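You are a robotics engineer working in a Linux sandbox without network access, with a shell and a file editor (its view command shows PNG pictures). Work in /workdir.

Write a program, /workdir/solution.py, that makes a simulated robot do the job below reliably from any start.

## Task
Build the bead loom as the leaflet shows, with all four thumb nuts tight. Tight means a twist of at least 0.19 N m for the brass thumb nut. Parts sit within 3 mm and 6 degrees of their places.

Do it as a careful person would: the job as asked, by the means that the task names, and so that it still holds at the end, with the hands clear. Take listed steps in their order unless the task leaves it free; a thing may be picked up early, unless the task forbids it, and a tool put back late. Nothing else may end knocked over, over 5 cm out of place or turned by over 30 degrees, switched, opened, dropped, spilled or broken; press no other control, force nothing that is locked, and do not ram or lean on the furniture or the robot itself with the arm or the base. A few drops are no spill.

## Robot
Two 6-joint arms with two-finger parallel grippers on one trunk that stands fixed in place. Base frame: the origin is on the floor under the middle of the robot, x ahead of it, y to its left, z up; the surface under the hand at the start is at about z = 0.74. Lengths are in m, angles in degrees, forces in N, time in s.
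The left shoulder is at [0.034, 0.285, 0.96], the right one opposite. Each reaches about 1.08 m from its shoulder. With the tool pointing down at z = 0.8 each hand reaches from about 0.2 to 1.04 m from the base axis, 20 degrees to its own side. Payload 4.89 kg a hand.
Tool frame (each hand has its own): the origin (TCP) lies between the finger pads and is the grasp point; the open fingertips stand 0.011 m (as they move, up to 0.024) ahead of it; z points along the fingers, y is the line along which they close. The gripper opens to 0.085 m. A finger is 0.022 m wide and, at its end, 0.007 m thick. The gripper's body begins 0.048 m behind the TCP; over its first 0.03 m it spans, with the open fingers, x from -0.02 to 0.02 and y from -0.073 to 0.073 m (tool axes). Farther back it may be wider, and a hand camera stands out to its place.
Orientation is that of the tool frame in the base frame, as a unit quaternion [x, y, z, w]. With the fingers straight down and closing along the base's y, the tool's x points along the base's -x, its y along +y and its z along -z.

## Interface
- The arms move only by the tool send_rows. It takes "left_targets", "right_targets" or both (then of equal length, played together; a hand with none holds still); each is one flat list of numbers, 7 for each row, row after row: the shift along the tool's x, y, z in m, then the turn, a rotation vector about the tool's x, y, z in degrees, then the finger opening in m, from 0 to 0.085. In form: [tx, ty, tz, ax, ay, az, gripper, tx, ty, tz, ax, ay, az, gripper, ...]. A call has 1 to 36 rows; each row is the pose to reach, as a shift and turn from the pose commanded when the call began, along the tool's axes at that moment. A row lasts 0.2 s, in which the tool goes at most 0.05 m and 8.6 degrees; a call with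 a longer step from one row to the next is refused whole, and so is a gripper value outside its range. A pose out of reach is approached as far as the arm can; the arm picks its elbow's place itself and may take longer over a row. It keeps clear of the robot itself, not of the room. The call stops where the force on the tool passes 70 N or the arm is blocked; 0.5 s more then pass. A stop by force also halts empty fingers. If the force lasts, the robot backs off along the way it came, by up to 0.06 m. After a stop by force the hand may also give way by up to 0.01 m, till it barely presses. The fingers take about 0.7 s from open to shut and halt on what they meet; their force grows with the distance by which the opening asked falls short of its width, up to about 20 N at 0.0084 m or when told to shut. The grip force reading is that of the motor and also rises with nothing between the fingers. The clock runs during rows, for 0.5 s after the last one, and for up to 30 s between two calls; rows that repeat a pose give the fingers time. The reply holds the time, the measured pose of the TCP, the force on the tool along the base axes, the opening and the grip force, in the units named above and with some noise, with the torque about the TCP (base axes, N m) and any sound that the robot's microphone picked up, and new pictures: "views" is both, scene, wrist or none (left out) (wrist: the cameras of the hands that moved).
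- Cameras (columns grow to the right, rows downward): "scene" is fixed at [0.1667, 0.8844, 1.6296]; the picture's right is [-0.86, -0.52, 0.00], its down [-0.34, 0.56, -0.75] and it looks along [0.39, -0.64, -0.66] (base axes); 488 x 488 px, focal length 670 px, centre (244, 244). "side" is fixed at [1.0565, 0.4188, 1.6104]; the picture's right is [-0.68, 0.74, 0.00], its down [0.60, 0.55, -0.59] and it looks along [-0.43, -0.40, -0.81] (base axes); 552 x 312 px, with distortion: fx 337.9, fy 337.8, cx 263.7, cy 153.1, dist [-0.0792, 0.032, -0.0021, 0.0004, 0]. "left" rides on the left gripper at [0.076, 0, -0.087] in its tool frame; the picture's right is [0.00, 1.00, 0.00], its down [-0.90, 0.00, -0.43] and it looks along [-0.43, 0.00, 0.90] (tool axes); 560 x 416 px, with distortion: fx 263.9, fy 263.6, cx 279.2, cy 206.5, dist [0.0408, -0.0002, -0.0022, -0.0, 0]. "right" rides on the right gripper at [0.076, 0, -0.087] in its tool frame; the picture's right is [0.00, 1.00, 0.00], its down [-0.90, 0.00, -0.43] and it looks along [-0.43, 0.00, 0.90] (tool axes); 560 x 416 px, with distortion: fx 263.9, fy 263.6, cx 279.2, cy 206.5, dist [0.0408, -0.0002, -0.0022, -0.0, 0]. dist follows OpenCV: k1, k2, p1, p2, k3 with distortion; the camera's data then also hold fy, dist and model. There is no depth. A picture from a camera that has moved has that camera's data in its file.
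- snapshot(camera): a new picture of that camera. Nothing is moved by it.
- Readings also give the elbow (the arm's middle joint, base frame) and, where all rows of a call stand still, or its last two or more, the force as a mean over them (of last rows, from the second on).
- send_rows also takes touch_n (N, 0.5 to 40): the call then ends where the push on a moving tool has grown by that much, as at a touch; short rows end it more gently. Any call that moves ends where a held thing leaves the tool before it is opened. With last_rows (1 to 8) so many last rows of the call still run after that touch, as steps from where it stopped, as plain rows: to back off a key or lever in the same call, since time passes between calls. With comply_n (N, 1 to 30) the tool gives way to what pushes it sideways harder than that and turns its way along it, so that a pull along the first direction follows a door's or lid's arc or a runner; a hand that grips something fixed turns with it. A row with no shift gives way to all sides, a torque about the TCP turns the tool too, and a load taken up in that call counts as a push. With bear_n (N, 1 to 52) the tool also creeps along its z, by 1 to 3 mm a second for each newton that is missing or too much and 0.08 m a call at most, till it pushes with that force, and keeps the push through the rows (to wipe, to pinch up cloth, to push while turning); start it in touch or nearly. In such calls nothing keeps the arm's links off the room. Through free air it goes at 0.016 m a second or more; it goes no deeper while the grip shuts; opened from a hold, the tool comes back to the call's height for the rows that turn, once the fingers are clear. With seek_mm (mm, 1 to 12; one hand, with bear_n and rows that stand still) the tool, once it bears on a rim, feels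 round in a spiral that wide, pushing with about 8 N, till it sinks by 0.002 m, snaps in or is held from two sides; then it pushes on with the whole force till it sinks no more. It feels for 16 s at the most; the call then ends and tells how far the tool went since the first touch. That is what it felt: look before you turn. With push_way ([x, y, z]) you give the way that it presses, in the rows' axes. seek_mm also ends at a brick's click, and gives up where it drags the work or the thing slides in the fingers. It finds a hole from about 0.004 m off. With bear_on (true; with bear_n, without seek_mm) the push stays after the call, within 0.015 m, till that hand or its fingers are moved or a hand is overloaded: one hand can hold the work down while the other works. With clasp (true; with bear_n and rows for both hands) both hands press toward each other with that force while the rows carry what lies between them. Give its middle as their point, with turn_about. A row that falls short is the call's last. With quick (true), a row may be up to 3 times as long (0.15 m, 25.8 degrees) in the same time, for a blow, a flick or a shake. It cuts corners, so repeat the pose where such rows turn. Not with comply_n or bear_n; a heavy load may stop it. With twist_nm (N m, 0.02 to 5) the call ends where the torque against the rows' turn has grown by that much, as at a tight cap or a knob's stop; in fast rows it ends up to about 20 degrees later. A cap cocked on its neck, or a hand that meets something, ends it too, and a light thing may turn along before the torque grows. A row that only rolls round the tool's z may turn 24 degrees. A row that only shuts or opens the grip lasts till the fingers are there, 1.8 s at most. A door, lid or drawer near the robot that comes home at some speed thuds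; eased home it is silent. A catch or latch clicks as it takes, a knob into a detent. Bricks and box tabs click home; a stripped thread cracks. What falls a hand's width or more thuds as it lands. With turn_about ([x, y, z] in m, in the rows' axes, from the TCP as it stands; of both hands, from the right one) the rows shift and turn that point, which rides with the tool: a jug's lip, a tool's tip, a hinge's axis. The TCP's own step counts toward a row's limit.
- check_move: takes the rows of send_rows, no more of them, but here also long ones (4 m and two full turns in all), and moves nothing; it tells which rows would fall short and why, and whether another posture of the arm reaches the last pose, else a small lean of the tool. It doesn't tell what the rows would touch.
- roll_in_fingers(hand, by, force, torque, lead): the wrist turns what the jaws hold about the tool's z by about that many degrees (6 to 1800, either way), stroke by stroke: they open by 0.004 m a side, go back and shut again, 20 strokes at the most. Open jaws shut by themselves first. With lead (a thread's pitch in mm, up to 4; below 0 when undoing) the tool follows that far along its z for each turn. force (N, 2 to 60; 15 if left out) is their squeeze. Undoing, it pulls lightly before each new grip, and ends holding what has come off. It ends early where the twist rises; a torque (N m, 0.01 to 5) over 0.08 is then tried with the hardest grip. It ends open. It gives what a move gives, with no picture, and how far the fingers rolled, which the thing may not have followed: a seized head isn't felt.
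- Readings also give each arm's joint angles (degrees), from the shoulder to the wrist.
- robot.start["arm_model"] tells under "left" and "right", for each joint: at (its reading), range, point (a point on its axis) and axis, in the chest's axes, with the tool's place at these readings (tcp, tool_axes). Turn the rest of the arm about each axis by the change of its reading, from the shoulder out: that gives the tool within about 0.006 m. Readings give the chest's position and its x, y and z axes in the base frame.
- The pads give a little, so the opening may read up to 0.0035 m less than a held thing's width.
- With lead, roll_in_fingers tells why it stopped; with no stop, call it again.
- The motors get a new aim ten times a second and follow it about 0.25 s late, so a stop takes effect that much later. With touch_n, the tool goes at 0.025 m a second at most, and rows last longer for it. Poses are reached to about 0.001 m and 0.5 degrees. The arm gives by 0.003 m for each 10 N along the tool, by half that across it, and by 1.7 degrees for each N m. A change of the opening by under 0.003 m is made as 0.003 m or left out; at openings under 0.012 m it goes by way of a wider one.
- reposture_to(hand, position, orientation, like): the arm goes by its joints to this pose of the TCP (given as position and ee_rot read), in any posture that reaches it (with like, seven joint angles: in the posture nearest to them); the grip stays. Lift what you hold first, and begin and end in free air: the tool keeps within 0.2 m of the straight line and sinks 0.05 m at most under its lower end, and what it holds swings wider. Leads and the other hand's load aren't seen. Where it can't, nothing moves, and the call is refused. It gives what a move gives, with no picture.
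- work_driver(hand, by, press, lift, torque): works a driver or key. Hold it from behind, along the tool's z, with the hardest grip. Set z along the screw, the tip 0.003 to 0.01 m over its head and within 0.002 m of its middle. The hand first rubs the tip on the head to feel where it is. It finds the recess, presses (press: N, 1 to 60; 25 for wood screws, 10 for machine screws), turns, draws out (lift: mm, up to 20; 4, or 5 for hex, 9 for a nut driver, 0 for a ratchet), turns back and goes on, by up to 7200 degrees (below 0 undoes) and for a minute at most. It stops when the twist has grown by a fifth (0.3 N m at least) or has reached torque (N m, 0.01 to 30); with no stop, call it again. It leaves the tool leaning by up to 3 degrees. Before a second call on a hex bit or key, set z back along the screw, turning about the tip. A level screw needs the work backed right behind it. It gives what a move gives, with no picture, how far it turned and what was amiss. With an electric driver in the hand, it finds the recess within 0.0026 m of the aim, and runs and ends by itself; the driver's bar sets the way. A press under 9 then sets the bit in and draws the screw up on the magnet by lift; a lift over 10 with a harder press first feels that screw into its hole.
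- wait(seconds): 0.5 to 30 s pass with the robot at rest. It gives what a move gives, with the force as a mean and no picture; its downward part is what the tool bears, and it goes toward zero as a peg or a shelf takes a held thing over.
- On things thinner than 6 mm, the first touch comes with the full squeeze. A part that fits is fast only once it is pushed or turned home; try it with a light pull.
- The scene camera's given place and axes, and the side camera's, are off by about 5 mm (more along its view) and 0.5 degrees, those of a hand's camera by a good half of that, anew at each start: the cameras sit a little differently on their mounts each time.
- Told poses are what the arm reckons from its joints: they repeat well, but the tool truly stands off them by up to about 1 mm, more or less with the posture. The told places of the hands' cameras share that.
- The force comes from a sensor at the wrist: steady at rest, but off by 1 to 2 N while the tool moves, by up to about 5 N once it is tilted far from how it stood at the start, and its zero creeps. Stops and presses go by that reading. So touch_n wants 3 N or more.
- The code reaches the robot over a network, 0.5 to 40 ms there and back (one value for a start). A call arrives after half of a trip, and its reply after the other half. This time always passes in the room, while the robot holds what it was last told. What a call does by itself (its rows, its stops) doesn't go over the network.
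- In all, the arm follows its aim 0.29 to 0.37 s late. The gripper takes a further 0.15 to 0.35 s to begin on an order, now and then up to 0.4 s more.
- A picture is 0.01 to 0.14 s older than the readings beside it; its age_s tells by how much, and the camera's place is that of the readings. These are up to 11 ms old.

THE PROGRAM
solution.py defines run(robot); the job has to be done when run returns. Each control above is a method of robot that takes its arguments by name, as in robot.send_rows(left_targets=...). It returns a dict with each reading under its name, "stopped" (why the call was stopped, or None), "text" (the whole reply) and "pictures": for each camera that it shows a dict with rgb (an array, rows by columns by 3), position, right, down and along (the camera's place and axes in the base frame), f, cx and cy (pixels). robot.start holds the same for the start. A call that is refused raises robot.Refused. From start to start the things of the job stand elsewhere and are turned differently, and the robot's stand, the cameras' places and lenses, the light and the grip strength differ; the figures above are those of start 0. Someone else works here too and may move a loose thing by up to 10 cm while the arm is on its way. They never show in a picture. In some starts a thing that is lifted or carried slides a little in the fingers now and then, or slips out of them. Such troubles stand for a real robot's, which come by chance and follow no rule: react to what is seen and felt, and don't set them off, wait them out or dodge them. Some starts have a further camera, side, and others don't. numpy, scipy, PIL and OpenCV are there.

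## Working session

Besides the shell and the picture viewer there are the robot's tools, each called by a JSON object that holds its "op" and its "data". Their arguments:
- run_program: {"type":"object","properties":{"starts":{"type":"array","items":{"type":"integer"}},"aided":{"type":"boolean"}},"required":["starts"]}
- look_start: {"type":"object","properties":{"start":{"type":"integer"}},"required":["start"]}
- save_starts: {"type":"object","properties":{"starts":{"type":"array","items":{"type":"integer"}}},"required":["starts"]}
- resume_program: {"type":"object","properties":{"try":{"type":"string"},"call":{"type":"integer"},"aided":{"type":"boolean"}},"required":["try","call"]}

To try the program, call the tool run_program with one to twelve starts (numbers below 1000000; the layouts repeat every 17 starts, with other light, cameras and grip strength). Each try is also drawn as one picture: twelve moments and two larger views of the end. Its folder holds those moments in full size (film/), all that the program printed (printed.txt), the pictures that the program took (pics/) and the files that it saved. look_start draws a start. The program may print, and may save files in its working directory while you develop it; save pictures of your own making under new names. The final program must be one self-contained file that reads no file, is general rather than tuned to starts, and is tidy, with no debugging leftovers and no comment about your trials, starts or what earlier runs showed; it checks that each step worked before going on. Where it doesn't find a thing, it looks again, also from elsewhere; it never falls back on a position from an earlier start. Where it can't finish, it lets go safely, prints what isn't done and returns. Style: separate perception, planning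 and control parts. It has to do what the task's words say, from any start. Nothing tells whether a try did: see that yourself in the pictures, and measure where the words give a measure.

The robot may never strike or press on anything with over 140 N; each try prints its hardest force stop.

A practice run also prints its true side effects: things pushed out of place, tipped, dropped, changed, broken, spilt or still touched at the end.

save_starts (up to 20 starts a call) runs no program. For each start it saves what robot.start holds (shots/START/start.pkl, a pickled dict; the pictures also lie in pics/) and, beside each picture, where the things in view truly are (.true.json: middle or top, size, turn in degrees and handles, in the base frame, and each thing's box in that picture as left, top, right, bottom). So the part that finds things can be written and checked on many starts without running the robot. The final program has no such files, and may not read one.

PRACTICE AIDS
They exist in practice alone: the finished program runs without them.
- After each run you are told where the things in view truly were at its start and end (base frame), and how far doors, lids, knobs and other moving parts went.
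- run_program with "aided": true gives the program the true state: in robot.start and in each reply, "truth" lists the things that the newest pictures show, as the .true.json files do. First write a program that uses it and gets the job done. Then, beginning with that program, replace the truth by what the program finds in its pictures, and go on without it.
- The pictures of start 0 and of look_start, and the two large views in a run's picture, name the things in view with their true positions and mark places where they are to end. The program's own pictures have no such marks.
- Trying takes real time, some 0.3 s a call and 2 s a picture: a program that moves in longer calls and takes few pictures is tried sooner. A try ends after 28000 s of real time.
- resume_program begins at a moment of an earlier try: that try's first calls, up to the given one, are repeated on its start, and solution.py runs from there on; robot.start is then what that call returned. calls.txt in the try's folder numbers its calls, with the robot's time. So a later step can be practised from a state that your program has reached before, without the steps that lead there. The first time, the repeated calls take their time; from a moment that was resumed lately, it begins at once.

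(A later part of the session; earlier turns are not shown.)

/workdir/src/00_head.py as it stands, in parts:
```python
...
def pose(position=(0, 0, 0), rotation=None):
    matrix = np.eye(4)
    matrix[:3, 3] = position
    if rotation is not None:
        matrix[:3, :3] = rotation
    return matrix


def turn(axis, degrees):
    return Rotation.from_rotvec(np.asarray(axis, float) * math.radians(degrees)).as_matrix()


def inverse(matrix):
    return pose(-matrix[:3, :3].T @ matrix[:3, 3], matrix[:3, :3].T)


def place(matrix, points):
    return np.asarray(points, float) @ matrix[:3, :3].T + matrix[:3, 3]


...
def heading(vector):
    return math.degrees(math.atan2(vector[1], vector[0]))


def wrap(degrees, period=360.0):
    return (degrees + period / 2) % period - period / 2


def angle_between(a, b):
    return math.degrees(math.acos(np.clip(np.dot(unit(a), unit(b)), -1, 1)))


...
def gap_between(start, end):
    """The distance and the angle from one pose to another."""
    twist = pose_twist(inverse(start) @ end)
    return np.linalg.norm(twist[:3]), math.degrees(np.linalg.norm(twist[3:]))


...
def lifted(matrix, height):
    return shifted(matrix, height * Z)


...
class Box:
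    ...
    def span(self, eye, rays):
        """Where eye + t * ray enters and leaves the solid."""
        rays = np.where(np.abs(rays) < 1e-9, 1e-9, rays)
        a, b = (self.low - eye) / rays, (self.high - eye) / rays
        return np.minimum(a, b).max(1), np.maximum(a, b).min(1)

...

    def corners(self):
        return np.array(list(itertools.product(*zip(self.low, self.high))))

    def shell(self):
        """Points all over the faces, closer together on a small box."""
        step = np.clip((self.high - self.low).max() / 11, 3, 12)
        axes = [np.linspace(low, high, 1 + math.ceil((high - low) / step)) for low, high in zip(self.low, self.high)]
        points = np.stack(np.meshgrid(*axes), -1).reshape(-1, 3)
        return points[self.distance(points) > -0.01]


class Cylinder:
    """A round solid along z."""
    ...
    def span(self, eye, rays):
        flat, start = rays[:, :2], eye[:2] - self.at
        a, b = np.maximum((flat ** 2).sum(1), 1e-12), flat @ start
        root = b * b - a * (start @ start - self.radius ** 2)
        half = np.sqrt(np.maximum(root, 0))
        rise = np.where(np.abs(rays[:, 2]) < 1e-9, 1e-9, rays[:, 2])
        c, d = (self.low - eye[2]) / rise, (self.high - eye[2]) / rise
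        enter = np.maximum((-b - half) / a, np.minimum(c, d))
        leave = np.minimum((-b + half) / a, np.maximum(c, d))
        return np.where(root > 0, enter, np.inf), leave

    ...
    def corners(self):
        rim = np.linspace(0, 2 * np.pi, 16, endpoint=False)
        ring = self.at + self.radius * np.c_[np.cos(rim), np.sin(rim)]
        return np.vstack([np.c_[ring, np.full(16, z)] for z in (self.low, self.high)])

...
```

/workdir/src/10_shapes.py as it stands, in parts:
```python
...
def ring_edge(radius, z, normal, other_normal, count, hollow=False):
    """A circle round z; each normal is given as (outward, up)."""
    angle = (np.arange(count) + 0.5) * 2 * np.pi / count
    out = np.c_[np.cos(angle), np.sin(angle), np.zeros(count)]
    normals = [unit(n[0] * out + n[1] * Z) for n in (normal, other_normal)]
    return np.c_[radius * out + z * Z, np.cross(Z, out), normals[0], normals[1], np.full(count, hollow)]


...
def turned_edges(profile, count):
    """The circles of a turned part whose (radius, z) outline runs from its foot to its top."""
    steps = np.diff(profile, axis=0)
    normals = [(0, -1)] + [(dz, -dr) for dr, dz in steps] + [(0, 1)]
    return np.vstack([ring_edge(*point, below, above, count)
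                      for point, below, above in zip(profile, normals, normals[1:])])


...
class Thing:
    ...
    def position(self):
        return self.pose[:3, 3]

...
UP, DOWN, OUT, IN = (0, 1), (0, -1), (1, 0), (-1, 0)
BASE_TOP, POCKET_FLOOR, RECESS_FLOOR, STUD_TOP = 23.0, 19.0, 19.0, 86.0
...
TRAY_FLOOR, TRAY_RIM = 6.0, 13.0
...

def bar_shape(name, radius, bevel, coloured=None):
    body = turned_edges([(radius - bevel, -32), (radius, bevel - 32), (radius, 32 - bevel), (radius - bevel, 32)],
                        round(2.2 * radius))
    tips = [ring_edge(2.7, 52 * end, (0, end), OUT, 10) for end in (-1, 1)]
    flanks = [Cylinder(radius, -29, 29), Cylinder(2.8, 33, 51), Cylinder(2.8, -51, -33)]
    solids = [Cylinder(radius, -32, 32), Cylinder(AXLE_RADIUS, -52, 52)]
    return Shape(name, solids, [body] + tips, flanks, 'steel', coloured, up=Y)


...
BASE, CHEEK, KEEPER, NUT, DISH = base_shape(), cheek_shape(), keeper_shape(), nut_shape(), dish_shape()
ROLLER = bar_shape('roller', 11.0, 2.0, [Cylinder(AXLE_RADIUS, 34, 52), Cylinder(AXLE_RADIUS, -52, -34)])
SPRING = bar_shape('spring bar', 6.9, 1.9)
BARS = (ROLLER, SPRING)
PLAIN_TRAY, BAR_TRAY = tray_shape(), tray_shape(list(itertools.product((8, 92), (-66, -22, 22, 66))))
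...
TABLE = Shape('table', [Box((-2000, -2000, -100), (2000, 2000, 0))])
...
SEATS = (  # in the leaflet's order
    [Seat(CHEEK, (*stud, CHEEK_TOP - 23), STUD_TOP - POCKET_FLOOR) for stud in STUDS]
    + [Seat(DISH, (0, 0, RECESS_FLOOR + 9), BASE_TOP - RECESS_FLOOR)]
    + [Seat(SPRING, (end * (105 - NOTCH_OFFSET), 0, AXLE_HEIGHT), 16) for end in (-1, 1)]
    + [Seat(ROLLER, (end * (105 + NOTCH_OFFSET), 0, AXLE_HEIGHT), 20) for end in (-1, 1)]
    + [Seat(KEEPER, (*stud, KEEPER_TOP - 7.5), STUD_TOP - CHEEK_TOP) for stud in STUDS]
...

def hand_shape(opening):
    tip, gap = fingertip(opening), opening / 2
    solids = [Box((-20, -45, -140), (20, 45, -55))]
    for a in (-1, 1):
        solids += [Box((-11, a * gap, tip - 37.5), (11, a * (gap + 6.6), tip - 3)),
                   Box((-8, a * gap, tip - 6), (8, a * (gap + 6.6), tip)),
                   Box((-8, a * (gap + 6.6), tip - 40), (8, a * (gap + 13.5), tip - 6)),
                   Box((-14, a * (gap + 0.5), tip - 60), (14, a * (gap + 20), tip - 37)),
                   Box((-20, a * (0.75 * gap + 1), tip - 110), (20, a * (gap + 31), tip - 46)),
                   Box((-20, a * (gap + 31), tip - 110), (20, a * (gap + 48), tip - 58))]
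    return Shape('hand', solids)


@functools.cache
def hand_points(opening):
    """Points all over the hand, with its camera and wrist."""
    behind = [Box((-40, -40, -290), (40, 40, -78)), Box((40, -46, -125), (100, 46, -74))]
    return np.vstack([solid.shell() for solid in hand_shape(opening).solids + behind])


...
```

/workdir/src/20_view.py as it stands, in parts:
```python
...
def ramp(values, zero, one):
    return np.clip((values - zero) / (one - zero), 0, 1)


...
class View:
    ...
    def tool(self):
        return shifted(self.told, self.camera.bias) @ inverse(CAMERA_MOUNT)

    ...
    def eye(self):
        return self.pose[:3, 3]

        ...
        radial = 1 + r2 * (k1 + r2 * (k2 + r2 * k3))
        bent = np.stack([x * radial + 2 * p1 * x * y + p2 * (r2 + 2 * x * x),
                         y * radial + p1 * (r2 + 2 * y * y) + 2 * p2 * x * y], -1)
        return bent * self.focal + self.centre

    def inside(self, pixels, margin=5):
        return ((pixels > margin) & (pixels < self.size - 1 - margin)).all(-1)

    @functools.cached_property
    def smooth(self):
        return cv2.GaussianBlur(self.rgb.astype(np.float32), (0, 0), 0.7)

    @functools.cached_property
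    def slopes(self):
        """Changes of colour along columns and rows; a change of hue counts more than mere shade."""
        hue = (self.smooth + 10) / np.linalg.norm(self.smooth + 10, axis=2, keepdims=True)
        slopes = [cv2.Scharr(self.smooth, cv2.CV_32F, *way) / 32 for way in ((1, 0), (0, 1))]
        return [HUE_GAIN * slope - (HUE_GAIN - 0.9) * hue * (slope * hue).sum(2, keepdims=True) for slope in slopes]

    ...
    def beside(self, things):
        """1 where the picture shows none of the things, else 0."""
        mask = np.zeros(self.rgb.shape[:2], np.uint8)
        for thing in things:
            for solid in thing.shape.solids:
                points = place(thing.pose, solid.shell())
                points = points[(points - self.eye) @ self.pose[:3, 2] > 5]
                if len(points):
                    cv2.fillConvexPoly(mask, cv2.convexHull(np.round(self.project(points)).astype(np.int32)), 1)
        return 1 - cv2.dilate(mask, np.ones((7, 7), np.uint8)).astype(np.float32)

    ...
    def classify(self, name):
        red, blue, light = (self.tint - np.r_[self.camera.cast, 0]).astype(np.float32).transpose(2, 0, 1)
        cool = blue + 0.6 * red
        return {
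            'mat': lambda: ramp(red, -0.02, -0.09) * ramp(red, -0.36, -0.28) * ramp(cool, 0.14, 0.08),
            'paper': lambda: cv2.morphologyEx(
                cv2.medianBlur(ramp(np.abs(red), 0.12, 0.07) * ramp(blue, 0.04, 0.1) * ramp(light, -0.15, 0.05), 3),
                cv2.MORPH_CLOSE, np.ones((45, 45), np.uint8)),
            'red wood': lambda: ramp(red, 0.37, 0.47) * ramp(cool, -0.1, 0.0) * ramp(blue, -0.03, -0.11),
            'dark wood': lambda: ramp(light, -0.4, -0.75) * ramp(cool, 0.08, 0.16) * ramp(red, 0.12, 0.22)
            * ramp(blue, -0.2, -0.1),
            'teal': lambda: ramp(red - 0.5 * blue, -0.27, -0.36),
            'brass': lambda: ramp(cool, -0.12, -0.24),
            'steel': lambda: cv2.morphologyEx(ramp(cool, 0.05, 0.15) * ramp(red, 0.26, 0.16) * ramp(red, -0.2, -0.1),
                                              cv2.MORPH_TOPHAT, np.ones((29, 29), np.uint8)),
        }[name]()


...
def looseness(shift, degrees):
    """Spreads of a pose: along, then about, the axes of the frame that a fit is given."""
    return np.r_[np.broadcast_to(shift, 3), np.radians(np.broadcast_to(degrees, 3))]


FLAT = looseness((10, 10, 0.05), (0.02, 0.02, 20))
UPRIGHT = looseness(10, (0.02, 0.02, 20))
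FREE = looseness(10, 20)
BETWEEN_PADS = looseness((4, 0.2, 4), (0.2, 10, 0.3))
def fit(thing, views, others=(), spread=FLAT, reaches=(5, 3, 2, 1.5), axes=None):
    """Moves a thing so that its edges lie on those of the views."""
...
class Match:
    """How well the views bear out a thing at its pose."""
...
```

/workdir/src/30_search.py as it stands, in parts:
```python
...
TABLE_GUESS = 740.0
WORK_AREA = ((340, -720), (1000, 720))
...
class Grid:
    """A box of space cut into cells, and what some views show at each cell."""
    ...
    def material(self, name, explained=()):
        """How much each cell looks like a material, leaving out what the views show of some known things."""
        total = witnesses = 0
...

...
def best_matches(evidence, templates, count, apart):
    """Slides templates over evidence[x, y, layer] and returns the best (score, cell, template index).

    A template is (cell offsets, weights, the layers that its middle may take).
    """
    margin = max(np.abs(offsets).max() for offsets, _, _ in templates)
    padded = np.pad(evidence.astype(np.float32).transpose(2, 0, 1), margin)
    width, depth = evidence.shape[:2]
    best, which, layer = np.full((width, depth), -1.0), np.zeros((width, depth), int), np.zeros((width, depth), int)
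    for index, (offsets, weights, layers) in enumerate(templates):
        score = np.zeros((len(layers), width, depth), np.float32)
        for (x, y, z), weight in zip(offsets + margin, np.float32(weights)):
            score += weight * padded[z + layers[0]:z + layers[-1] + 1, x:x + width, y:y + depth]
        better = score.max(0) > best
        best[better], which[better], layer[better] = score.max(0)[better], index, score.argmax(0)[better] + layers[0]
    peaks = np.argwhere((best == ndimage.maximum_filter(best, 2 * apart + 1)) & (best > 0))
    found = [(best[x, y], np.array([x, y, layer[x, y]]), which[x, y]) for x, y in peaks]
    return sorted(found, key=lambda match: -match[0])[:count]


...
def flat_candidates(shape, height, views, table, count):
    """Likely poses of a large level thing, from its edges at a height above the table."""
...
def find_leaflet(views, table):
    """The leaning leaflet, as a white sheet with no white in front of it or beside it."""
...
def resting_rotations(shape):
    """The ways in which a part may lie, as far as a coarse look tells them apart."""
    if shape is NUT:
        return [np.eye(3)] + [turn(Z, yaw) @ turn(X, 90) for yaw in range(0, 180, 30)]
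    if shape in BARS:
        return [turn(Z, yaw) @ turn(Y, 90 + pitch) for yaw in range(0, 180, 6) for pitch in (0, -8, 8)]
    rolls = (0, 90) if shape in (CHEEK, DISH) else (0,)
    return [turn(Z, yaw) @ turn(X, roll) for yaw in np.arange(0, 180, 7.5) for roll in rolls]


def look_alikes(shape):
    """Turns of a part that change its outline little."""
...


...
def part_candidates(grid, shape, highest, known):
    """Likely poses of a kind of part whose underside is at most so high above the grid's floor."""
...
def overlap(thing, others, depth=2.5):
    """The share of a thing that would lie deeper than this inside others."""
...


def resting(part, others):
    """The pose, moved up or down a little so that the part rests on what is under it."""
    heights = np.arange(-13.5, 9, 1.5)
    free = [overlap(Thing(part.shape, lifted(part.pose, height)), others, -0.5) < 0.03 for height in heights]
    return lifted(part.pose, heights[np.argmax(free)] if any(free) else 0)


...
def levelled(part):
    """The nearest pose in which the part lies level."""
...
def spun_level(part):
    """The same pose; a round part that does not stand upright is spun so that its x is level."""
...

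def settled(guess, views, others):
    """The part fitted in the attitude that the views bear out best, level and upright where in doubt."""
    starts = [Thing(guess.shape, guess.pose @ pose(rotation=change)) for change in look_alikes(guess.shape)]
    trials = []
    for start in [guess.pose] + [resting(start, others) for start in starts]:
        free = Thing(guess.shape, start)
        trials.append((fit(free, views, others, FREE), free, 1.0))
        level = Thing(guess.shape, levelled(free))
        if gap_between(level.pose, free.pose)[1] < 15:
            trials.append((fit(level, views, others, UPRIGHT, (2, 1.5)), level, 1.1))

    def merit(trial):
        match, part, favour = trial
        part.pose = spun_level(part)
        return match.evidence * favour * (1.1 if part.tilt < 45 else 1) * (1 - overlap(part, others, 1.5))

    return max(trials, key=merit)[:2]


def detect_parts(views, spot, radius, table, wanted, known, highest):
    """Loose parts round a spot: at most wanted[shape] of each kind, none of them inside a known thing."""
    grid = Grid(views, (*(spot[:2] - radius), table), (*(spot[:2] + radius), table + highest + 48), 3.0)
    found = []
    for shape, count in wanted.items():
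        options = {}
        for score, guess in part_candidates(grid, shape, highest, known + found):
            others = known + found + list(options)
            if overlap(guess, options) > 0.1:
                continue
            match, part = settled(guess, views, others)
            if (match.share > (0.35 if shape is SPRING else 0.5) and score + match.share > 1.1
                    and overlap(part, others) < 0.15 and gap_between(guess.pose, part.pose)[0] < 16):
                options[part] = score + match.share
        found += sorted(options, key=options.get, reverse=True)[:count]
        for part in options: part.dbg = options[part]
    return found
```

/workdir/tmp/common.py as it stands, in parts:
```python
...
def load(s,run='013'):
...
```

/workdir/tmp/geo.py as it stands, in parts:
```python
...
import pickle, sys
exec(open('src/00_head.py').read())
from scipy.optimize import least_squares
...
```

```bash
cd /workdir; mkdir -p old; cp -r src old/src_014; python3 - <<'EOF'
import re
def sub(path, old, new, count=1):
    s=open(path).read(); assert old in s, (path, old); open(path,'w').write(s.replace(old,new,count))
H='src/00_head.py'
sub(H,'''    def shell(self):
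        """Points all over the faces, closer together on a small box."""''','''    @functools.cached_property
    def shell(self):
        """Points all over the faces, closer together on a small box."""''')
sub(H,'''        flat, start = rays[:, :2], eye[:2] - self.at
        a, b = np.maximum((flat ** 2).sum(1), 1e-12), flat @ start
        root = b * b - a * (start @ start - self.radius ** 2)
''','''        rays = np.where(np.abs(rays) < 1e-6, 1e-6, rays)
        flat, start = rays[:, :2], eye[..., :2] - self.at
        a, b = (flat ** 2).sum(1), (flat * start).sum(1)
        root = b * b - a * ((start ** 2).sum(-1) - self.radius ** 2)
''')
sub(H,'''        rise = np.where(np.abs(rays[:, 2]) < 1e-9, 1e-9, rays[:, 2])
        c, d = (self.low - eye[2]) / rise, (self.high - eye[2]) / rise
''','''        c, d = (self.low - eye[..., 2]) / rays[:, 2], (self.high - eye[..., 2]) / rays[:, 2]
''')
sub(H,'''    def corners(self):
        rim = np.linspace(0, 2 * np.pi, 16, endpoint=False)
        ring = self.at + self.radius * np.c_[np.cos(rim), np.sin(rim)]
        return np.vstack([np.c_[ring, np.full(16, z)] for z in (self.low, self.high)])

    shell = corners
''','''    def corners(self, rings=2):
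        rim = np.linspace(0, 2 * np.pi, 16, endpoint=False)
        ring = self.at + self.radius * np.c_[np.cos(rim), np.sin(rim)]
        return np.vstack([np.c_[ring, np.full(16, z)] for z in np.linspace(self.low, self.high, rings)])

    @functools.cached_property
    def shell(self):
        return self.corners(1 + math.ceil((self.high - self.low) / 5))
''')
S='src/10_shapes.py'
sub(S,'solid.shell() for solid in hand_shape','solid.shell for solid in hand_shape')
sub(S,'''def bar_shape(name, radius, bevel, coloured=None):
    body = turned_edges([(radius - bevel, -32), (radius, bevel - 32), (radius, 32 - bevel), (radius - bevel, 32)],
                        round(2.2 * radius))
    tips = [ring_edge(2.7, 52 * end, (0, end), OUT, 10) for end in (-1, 1)]
    flanks = [Cylinder(radius, -29, 29), Cylinder(2.8, 33, 51), Cylinder(2.8, -51, -33)]
''','''def bar_shape(name, radius, seen, coloured=None):
    """Shiny steel mirrors its surroundings along its outline, and so is seen thinner than it is."""
    body = turned_edges([(seen - 2, -32), (seen, -30), (seen, 30), (seen - 2, 32)], round(2.2 * radius))
    tips = [ring_edge(2.5, 51.8 * end, (0, end), OUT, 10) for end in (-1, 1)]
    flanks = [Cylinder(seen, -29, 29), Cylinder(2.45, 33, 51), Cylinder(2.45, -51, -33)]
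''')
sub(S,"bar_shape('roller', 11.0, 2.0,","bar_shape('roller', 11.0, 11.0,")
sub(S,"bar_shape('spring bar', 6.9, 1.9)","bar_shape('spring bar', 7.0, 6.3)")
sub(S,"def hand_shape(opening):","@functools.lru_cache(200)\ndef hand_shape(opening):")
V='src/20_view.py'
sub(V,'solid.shell())','solid.shell)')
sub(V,"ramp(cool, -0.1, 0.0) * ramp(blue, -0.03, -0.11)","ramp(cool, -0.2, -0.1) * ramp(blue, -0.03, -0.11)")
sub(V,"            'paper': lambda:","            'table': lambda: ramp(red - blue, 0.25, 0.35),\n            'paper': lambda:")
R='src/30_search.py'
sub(R,'''    A template is (cell offsets, weights, the layers that its middle may take).
''','''    A template is (cell offsets, weights, the layers that its middle may take). Of these, the low ones are favoured.
''')
sub(R,'''        score = np.zeros((len(layers), width, depth), np.float32)
''','''        score = np.zeros((len(layers), width, depth), np.float32)
        score -= 0.015 * np.clip(np.arange(len(layers)) - 2, 0, 5)[:, None, None]
''')
sub(R,'''    rolls = (0, 90) if shape in (CHEEK, DISH) else (0,)
    return [turn(Z, yaw) @ turn(X, roll) for yaw in np.arange(0, 180, 7.5) for roll in rolls]
''','''    ways = [np.eye(3), turn(X, 90), turn(Y, 90)][:{KEEPER: 1, DISH: 2, CHEEK: 3}[shape]]
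    return [turn(Z, yaw) @ way for yaw in np.arange(0, 180, 7.5) for way in ways]
''')
s=open(R).read()
a=s.index('def resting(part, others):'); b=s.index('@functools.cache\ndef core_points')
s=s[:a]+'''def lowered(part, others):
    """The pose, moved down as far as the part stays free of others, or up till it is."""
    heights = np.arange(-19.5, 9, 1.5)
    free = [overlap(Thing(part.shape, lifted(part.pose, height)), others, -0.5) < 0.03 for height in heights]
    return lifted(part.pose, heights[np.argmax(free)] if any(free) else 0)


def drop_height(part, others, slack=3.5):
    """How far the part would sink before it rests on something; below zero where it sits a little too deep."""
    shells = [place(part.pose, solid.shell) for solid in part.shape.solids]
    undersides = np.vstack([shell[shell[:, 2] < shell[:, 2].min() + 0.5] for shell in shells])
    least = np.inf
    for other in others:
        if np.linalg.norm((other.position - part.position)[:2]) < other.shape.radius + part.shape.radius:
            starts = place(inverse(other.pose), undersides + slack * Z)
            for solid in other.shape.solids:
                enter, leave = solid.span(starts, -other.pose[2:3, :3])
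                least = enter[(enter > 0) & (leave > enter)].min(initial=least)
    return least - slack


'''+s[b:]
a=s.index('def settled(guess')
s=s[:a]+'''def settled(guess, views, others):
    """The part fitted in the attitude that the views bear out best; level, upright and resting where in doubt."""
    starts = [Thing(guess.shape, guess.pose @ pose(rotation=change)) for change in look_alikes(guess.shape)]
    trials = []
    for start in [guess.pose] + [lowered(start, others) for start in starts]:
        free = Thing(guess.shape, start)
        trials.append((fit(free, views, others, FREE), free, 1.0))
        level = Thing(guess.shape, levelled(free))
        if gap_between(level.pose, free.pose)[1] < 15:
            trials.append((fit(level, views, others, UPRIGHT, (2, 1.5)), level, 1.1))
            drop = drop_height(level, others)
            if abs(drop) < 3:
                rested = Thing(guess.shape, lifted(level.pose, -drop))
                trials.append((fit(rested, views, others, FLAT, (2, 1.5)), rested, 1.3))

    def merit(trial):
        match, part, favour = trial
        part.pose = spun_level(part)
        favour *= (1.1 if part.tilt < 45 else 1) * (1 - 0.25 * ramp(drop_height(part, others), 2, 4))
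        return match.evidence * favour * (1 - overlap(part, others, 1.5))

    return max(trials, key=merit)[:2]


def detect_parts(views, spot, radius, table, wanted, known, earlier, highest):
    """Loose parts round a spot: at most wanted[shape] of each kind, none of them inside a known thing.

    Where parts were seen earlier is tried first. Guesses that take up the same room compete.
    """
    grid = Grid(views, (*(spot[:2] - radius), table), (*(spot[:2] + radius), table + highest + 64), 3.0)
    found = []
    for shape, count in wanted.items():
        shares, merits = {}, {}
        guesses = [(0.6, part) for part in earlier if part.shape is shape]
        for score, guess in guesses + part_candidates(grid, shape, highest, known + found):
            rivals = [part for part in merits if overlap(guess, [part]) > 0.1]
            if any(shares[rival] > 0.65 for rival in rivals):
                continue
            others = known + found + [part for part in merits if part not in rivals]
            match, part = settled(guess, views, others)
            if (match.share > max([0.4 if shape is SPRING else 0.5] + [shares[rival] for rival in rivals])
                    and score + match.share > 1.1 and overlap(part, others) < 0.15
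                    and gap_between(guess.pose, part.pose)[0] < 22):
                merits = {other: merit for other, merit in merits.items() if other not in rivals}
                shares[part], merits[part] = match.share, score + 2 * match.share
        found += sorted(merits, key=merits.get, reverse=True)[:count]
    return found
'''
open(R,'w').write(s)
EOF
cat > src/35_world.py <<'EOF'


# ============================================================================ perception: what is where

SIDES = {'left': 1, 'right': -1}


class World:
    """Everything that has been seen, and which seats of the loom are filled."""

    def __init__(self):
        self.table, self.table_ends = TABLE_GUESS, dict.fromkeys(SIDES, 560.0)
        self.base = self.leaflet = None
        self.trays, self.loose, self.filled = [], [], []
        self.mat, self.failed_grasps = np.zeros((0, 3)), []

    def seated(self, seat):
        return Thing(seat.shape, self.base.pose @ seat.pose)

    def things(self, *but):
        known = [self.base, self.leaflet, *self.trays, *self.loose]
        known += [self.seated(seat) for seat in self.filled if seat not in but]
        return [thing for thing in known if thing is not None and thing not in but]

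    def obstacles(self, *but):
        return self.things(*but) + [Thing(TABLE, pose(self.table * Z))]

    def missing(self):
        """How many parts of each kind are neither in the loom nor known to lie somewhere."""
        needed = collections.Counter(seat.shape for seat in SEATS if seat not in self.filled)
        return needed - collections.Counter(part.shape for part in self.loose)

    def misgiving(self, tool):
        """A cost for taking hold as in earlier attempts that failed."""
        return 5 * sum(distance < 4 and angle < 12 for distance, angle in
                       (gap_between(tool, failed) for failed in self.failed_grasps))

    def map_table(self, views):
        """Finds the leaflet, the trays, the bare mat and the table's ends from above."""
        self.leaflet = find_leaflet(views, self.table) or self.leaflet
        self.trays = [tray for score, tray in flat_candidates(PLAIN_TRAY, TRAY_RIM, views, self.table, 2) if score > 0.6]
        grid = Grid(views, (WORK_AREA[0][0], -900, self.table), (WORK_AREA[1][0], 900, self.table), 5.0)
        inland = ndimage.distance_transform_edt(grid.material('mat') > 0.5, grid.step)
        self.mat = grid.low + 3 * grid.step * np.argwhere(inland[::3, ::3] > 30)
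        across = grid.low[1] + grid.step * np.flatnonzero((grid.material('table') > 0.5).sum(0) > 15)
        self.table_ends = {side: (sign * across).max(initial=500.0) for side, sign in SIDES.items()}

    def measure_tray(self, tray, views):
        """Fits a tray and tells whether, and at which end, it has cradles for the bars."""
        trials = [Thing(PLAIN_TRAY, tray.pose @ pose((x, y, 0))) for x, y in itertools.product((-4, 0, 4), repeat=2)]
        tray.pose = max(trials, key=lambda trial: fit(trial, views, (), FLAT, (4, 2, 1.5)).share).pose
        ways = [Thing(BAR_TRAY, tray.pose @ pose(rotation=turn(Z, yaw))) for yaw in (0, 180)]
        evidence = [Match(way, views).evidence for way in ways]
        if np.ptp(evidence) > 0.15 * (Match(ways[0], views).shown - Match(tray, views).shown):
            tray.shape, tray.pose = BAR_TRAY, ways[np.argmax(evidence)].pose

    def track_base(self, views, others=()):
        """Follows small shifts of the base. Returns False where it is no longer there."""
        trial = Thing(BASE, self.base.pose)
        if fit(trial, views, self.things(self.base) + list(others), FLAT, (6, 3, 2, 1.5)).share < 0.45:
            return False
        self.base.pose = pose((*trial.position[:2], self.table), turn(Z, heading(trial.pose[:3, 0])))
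        return True

    def update_parts(self, views, spot, radius):
        """Replaces what was known of the loose parts round a spot by what the views show."""
        earlier = [part for part in self.loose if np.linalg.norm((part.position - spot)[:2]) < radius - 45]
        self.loose = [part for part in self.loose if part not in earlier]
        highest = STUD_TOP if self.base.distance([spot])[0] < radius / 2 else 26
        self.loose += detect_parts(views, spot, radius, self.table, self.missing(), self.obstacles(), earlier, highest)

    def still_there(self, part, view, earlier_views):
        """Whether a new view shows a loose part where it was; if so, it sharpens the part's pose."""
        others, trial = self.things(part), Thing(part.shape, part.pose)
        match = fit(trial, [view], others, looseness((2, 2, 0.3), (0.3, 0.3, 2)), (6, 3, 2))
        distance, angle = gap_between(part.pose, trial.pose)
        if match.share < 0.3 or distance > 3.5 or angle > 4:
            return False
        fit(part, earlier_views + [view], others, looseness((2, 2, 0.05), (0.02, 0.02, 2)), (3, 2))
        return True

    def misplacement(self, seat, part):
        """How far a part is off a seat: sideways and upward in millimetres, and in degrees."""
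        home = self.seated(seat).pose
        axes = [2] if seat.shape in (NUT, *BARS) else [0, 2]
        angles = [angle_between(home[:3, axis], part.pose[:3, axis]) for axis in axes]
        if seat.shape is not NUT:
            angles[0] = abs(wrap(angles[0], 180))
        shift = part.position - home[:3, 3]
        return np.linalg.norm(shift[:2]), shift[2], max(angles)

    def is_home(self, seat, views):
        """Whether the views show a part well in a seat."""
        part = self.seated(seat)
        share = fit(part, views, self.things(seat), looseness((1, 1, 3), 2), (5, 3, 2, 1.5)).share
        aside, above, angle = self.misplacement(seat, part)
        return share > 0.4 and aside < 2.5 and above < 2.8 and angle < 5

    def part_in(self, seat):
        """The loose part, if any, that is in a seat after all; a nut need only be on its stud."""
        limits = (6, 10, 30) if seat.shape is NUT else (2.5, 2.0, 4)
        return next((part for part in self.loose if part.shape is seat.shape
                     and np.less(self.misplacement(seat, part), limits).all()), None)

    def doubtful_seats(self, views):
        """The filled seats whose parts the views should show, but don't."""
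        matches = {seat: Match(self.seated(seat), views, self.things(seat)) for seat in self.filled}
        return [seat for seat, match in matches.items() if match.shown > 60 and match.share < 0.2]


def held_pose(load, view):
    """Where a view shows a held part, in the tool frame, and whether that is plainly not where it was."""
    before = Match(Thing(load.shape, view.tool @ load.pose), [view])
    trials = []
    for x, z, pitch in itertools.product((0, -3, 3), (0, 4, 9), (0, -10, 10)):
        part = Thing(load.shape, view.tool @ pose((x, 0, z), turn(Y, pitch)) @ load.pose)
        trials.append((fit(part, [view], (), BETWEEN_PADS, (6, 3, 2, 1.5), view.tool[:3, :3]), part))
        if before.share > 0.8 * trials[0][0].share > 0.35:
            return inverse(view.tool) @ part.pose, False
    match, part = max(trials, key=lambda trial: trial[0].evidence)
    return inverse(view.tool) @ part.pose, match.share > 0.45 and before.share < 0.7 * match.share
EOF
cat tmp/d2.py; cat tmp/p1.py
```

```text
exec(open('/workdir/tmp/common.py').read())
NAMES={CHEEK:'loom cheek',KEEPER:'axle keeper',DISH:'bead dish',SPRING:'spring bar',ROLLER:'warp roller',NUT:'brass thumb nut'}
WS={}
for s in STARTS:
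    cams,V,get,base=loadcal(s); O=V['over','left']+V['over','right']; w=World(); w.map_table(O); w.base=base; t=time.time()
    r=pickle.load(open('/workdir/tmp/cal.pkl','rb'))[s]
    for k in cams: cams[k].bias=np.array([0,0,740-r[k][2][2,3]])
    base.pose[2,3]=740
    print(s,end=' ')
    for tray in w.trays:
        W=V['inspect','left' if tray.position[1]>0 else 'right']; w.measure_tray(tray,W); w.update_parts(W,tray.position,210)
        print(f'T{Match(tray,W).share:.2f}{"B" if tray.shape is BAR_TRAY else ""}',end=' ')
    for p in w.loose:
        e=min(np.linalg.norm(x[:3,3]-p.position) for x in get(NAMES[p.shape]))
        if p.shape in BARS or (e>2 and p.shape is not NUT) or p.tilt>1: print(f'{p.shape.name[:2]}({p.dbg*100:.0f} e{e:.0f}'+(f' t{p.tilt:.0f})' if p.tilt>.5 else ')'),end=' ')
    print('miss',[k.name for k in w.missing().elements()],round(time.time()-t))
    WS[s]=dict(base=base.pose,leaf=w.leaflet.pose,trays=[(t.shape is BAR_TRAY,t.pose) for t in w.trays],mat=w.mat,loose=[(p.shape.name,p.pose) for p in w.loose])
pickle.dump(WS,open('tmp/worlds.pkl','wb'))
exec(open('/workdir/tmp/common.py').read())
SH={s.name:s for s in (CHEEK,KEEPER,DISH,SPRING,ROLLER,NUT)}
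WS=pickle.load(open('tmp/worlds.pkl','rb'))
for s in (map(int,sys.argv[1:]) if sys.argv[1:] else STARTS):
    d=WS[s]; w=World(); w.base=Thing(BASE,d['base']); w.leaflet=Thing(LEAFLET,d['leaf']); w.mat=d['mat']
    w.trays=[Thing(BAR_TRAY if b else PLAIN_TRAY,p) for b,p in d['trays']]; w.loose=[Thing(SH[n],p) for n,p in d['loose']]
    print(s,end=' '); t0=time.time()
    for seat in SEATS:
        for k in range(4):
            P=[p for p in w.loose if p.shape is seat.shape]
            if not P: print('none',end=' '); break
            t=time.time(); m=min((next_move(w,p,seat) for p in P),key=lambda m:m.cost); t=time.time()-t
            if m.grasp is None: print(seat.shape.name[:2],'FAIL',end=' '); break
            g=m.grasp; print(f"{g.part.shape.name[:2]}{m.side[0].upper()}{'' if m.seat else '>mat'}:{m.cost:.0f}"+(f"l{g.lean}" if g.lean else '')+('f' if g.part.shape in (CHEEK,KEEPER) and g.width<20 else '')+(f"({t:.0f}s)" if t>3 else ''),end=' ')
            if m.seat: w.loose.remove(g.part); w.filled.append(seat); break
            g.part.pose=m.target; g.part.pose=spun_level(g.part)
    print(round(time.time()-t0))
```

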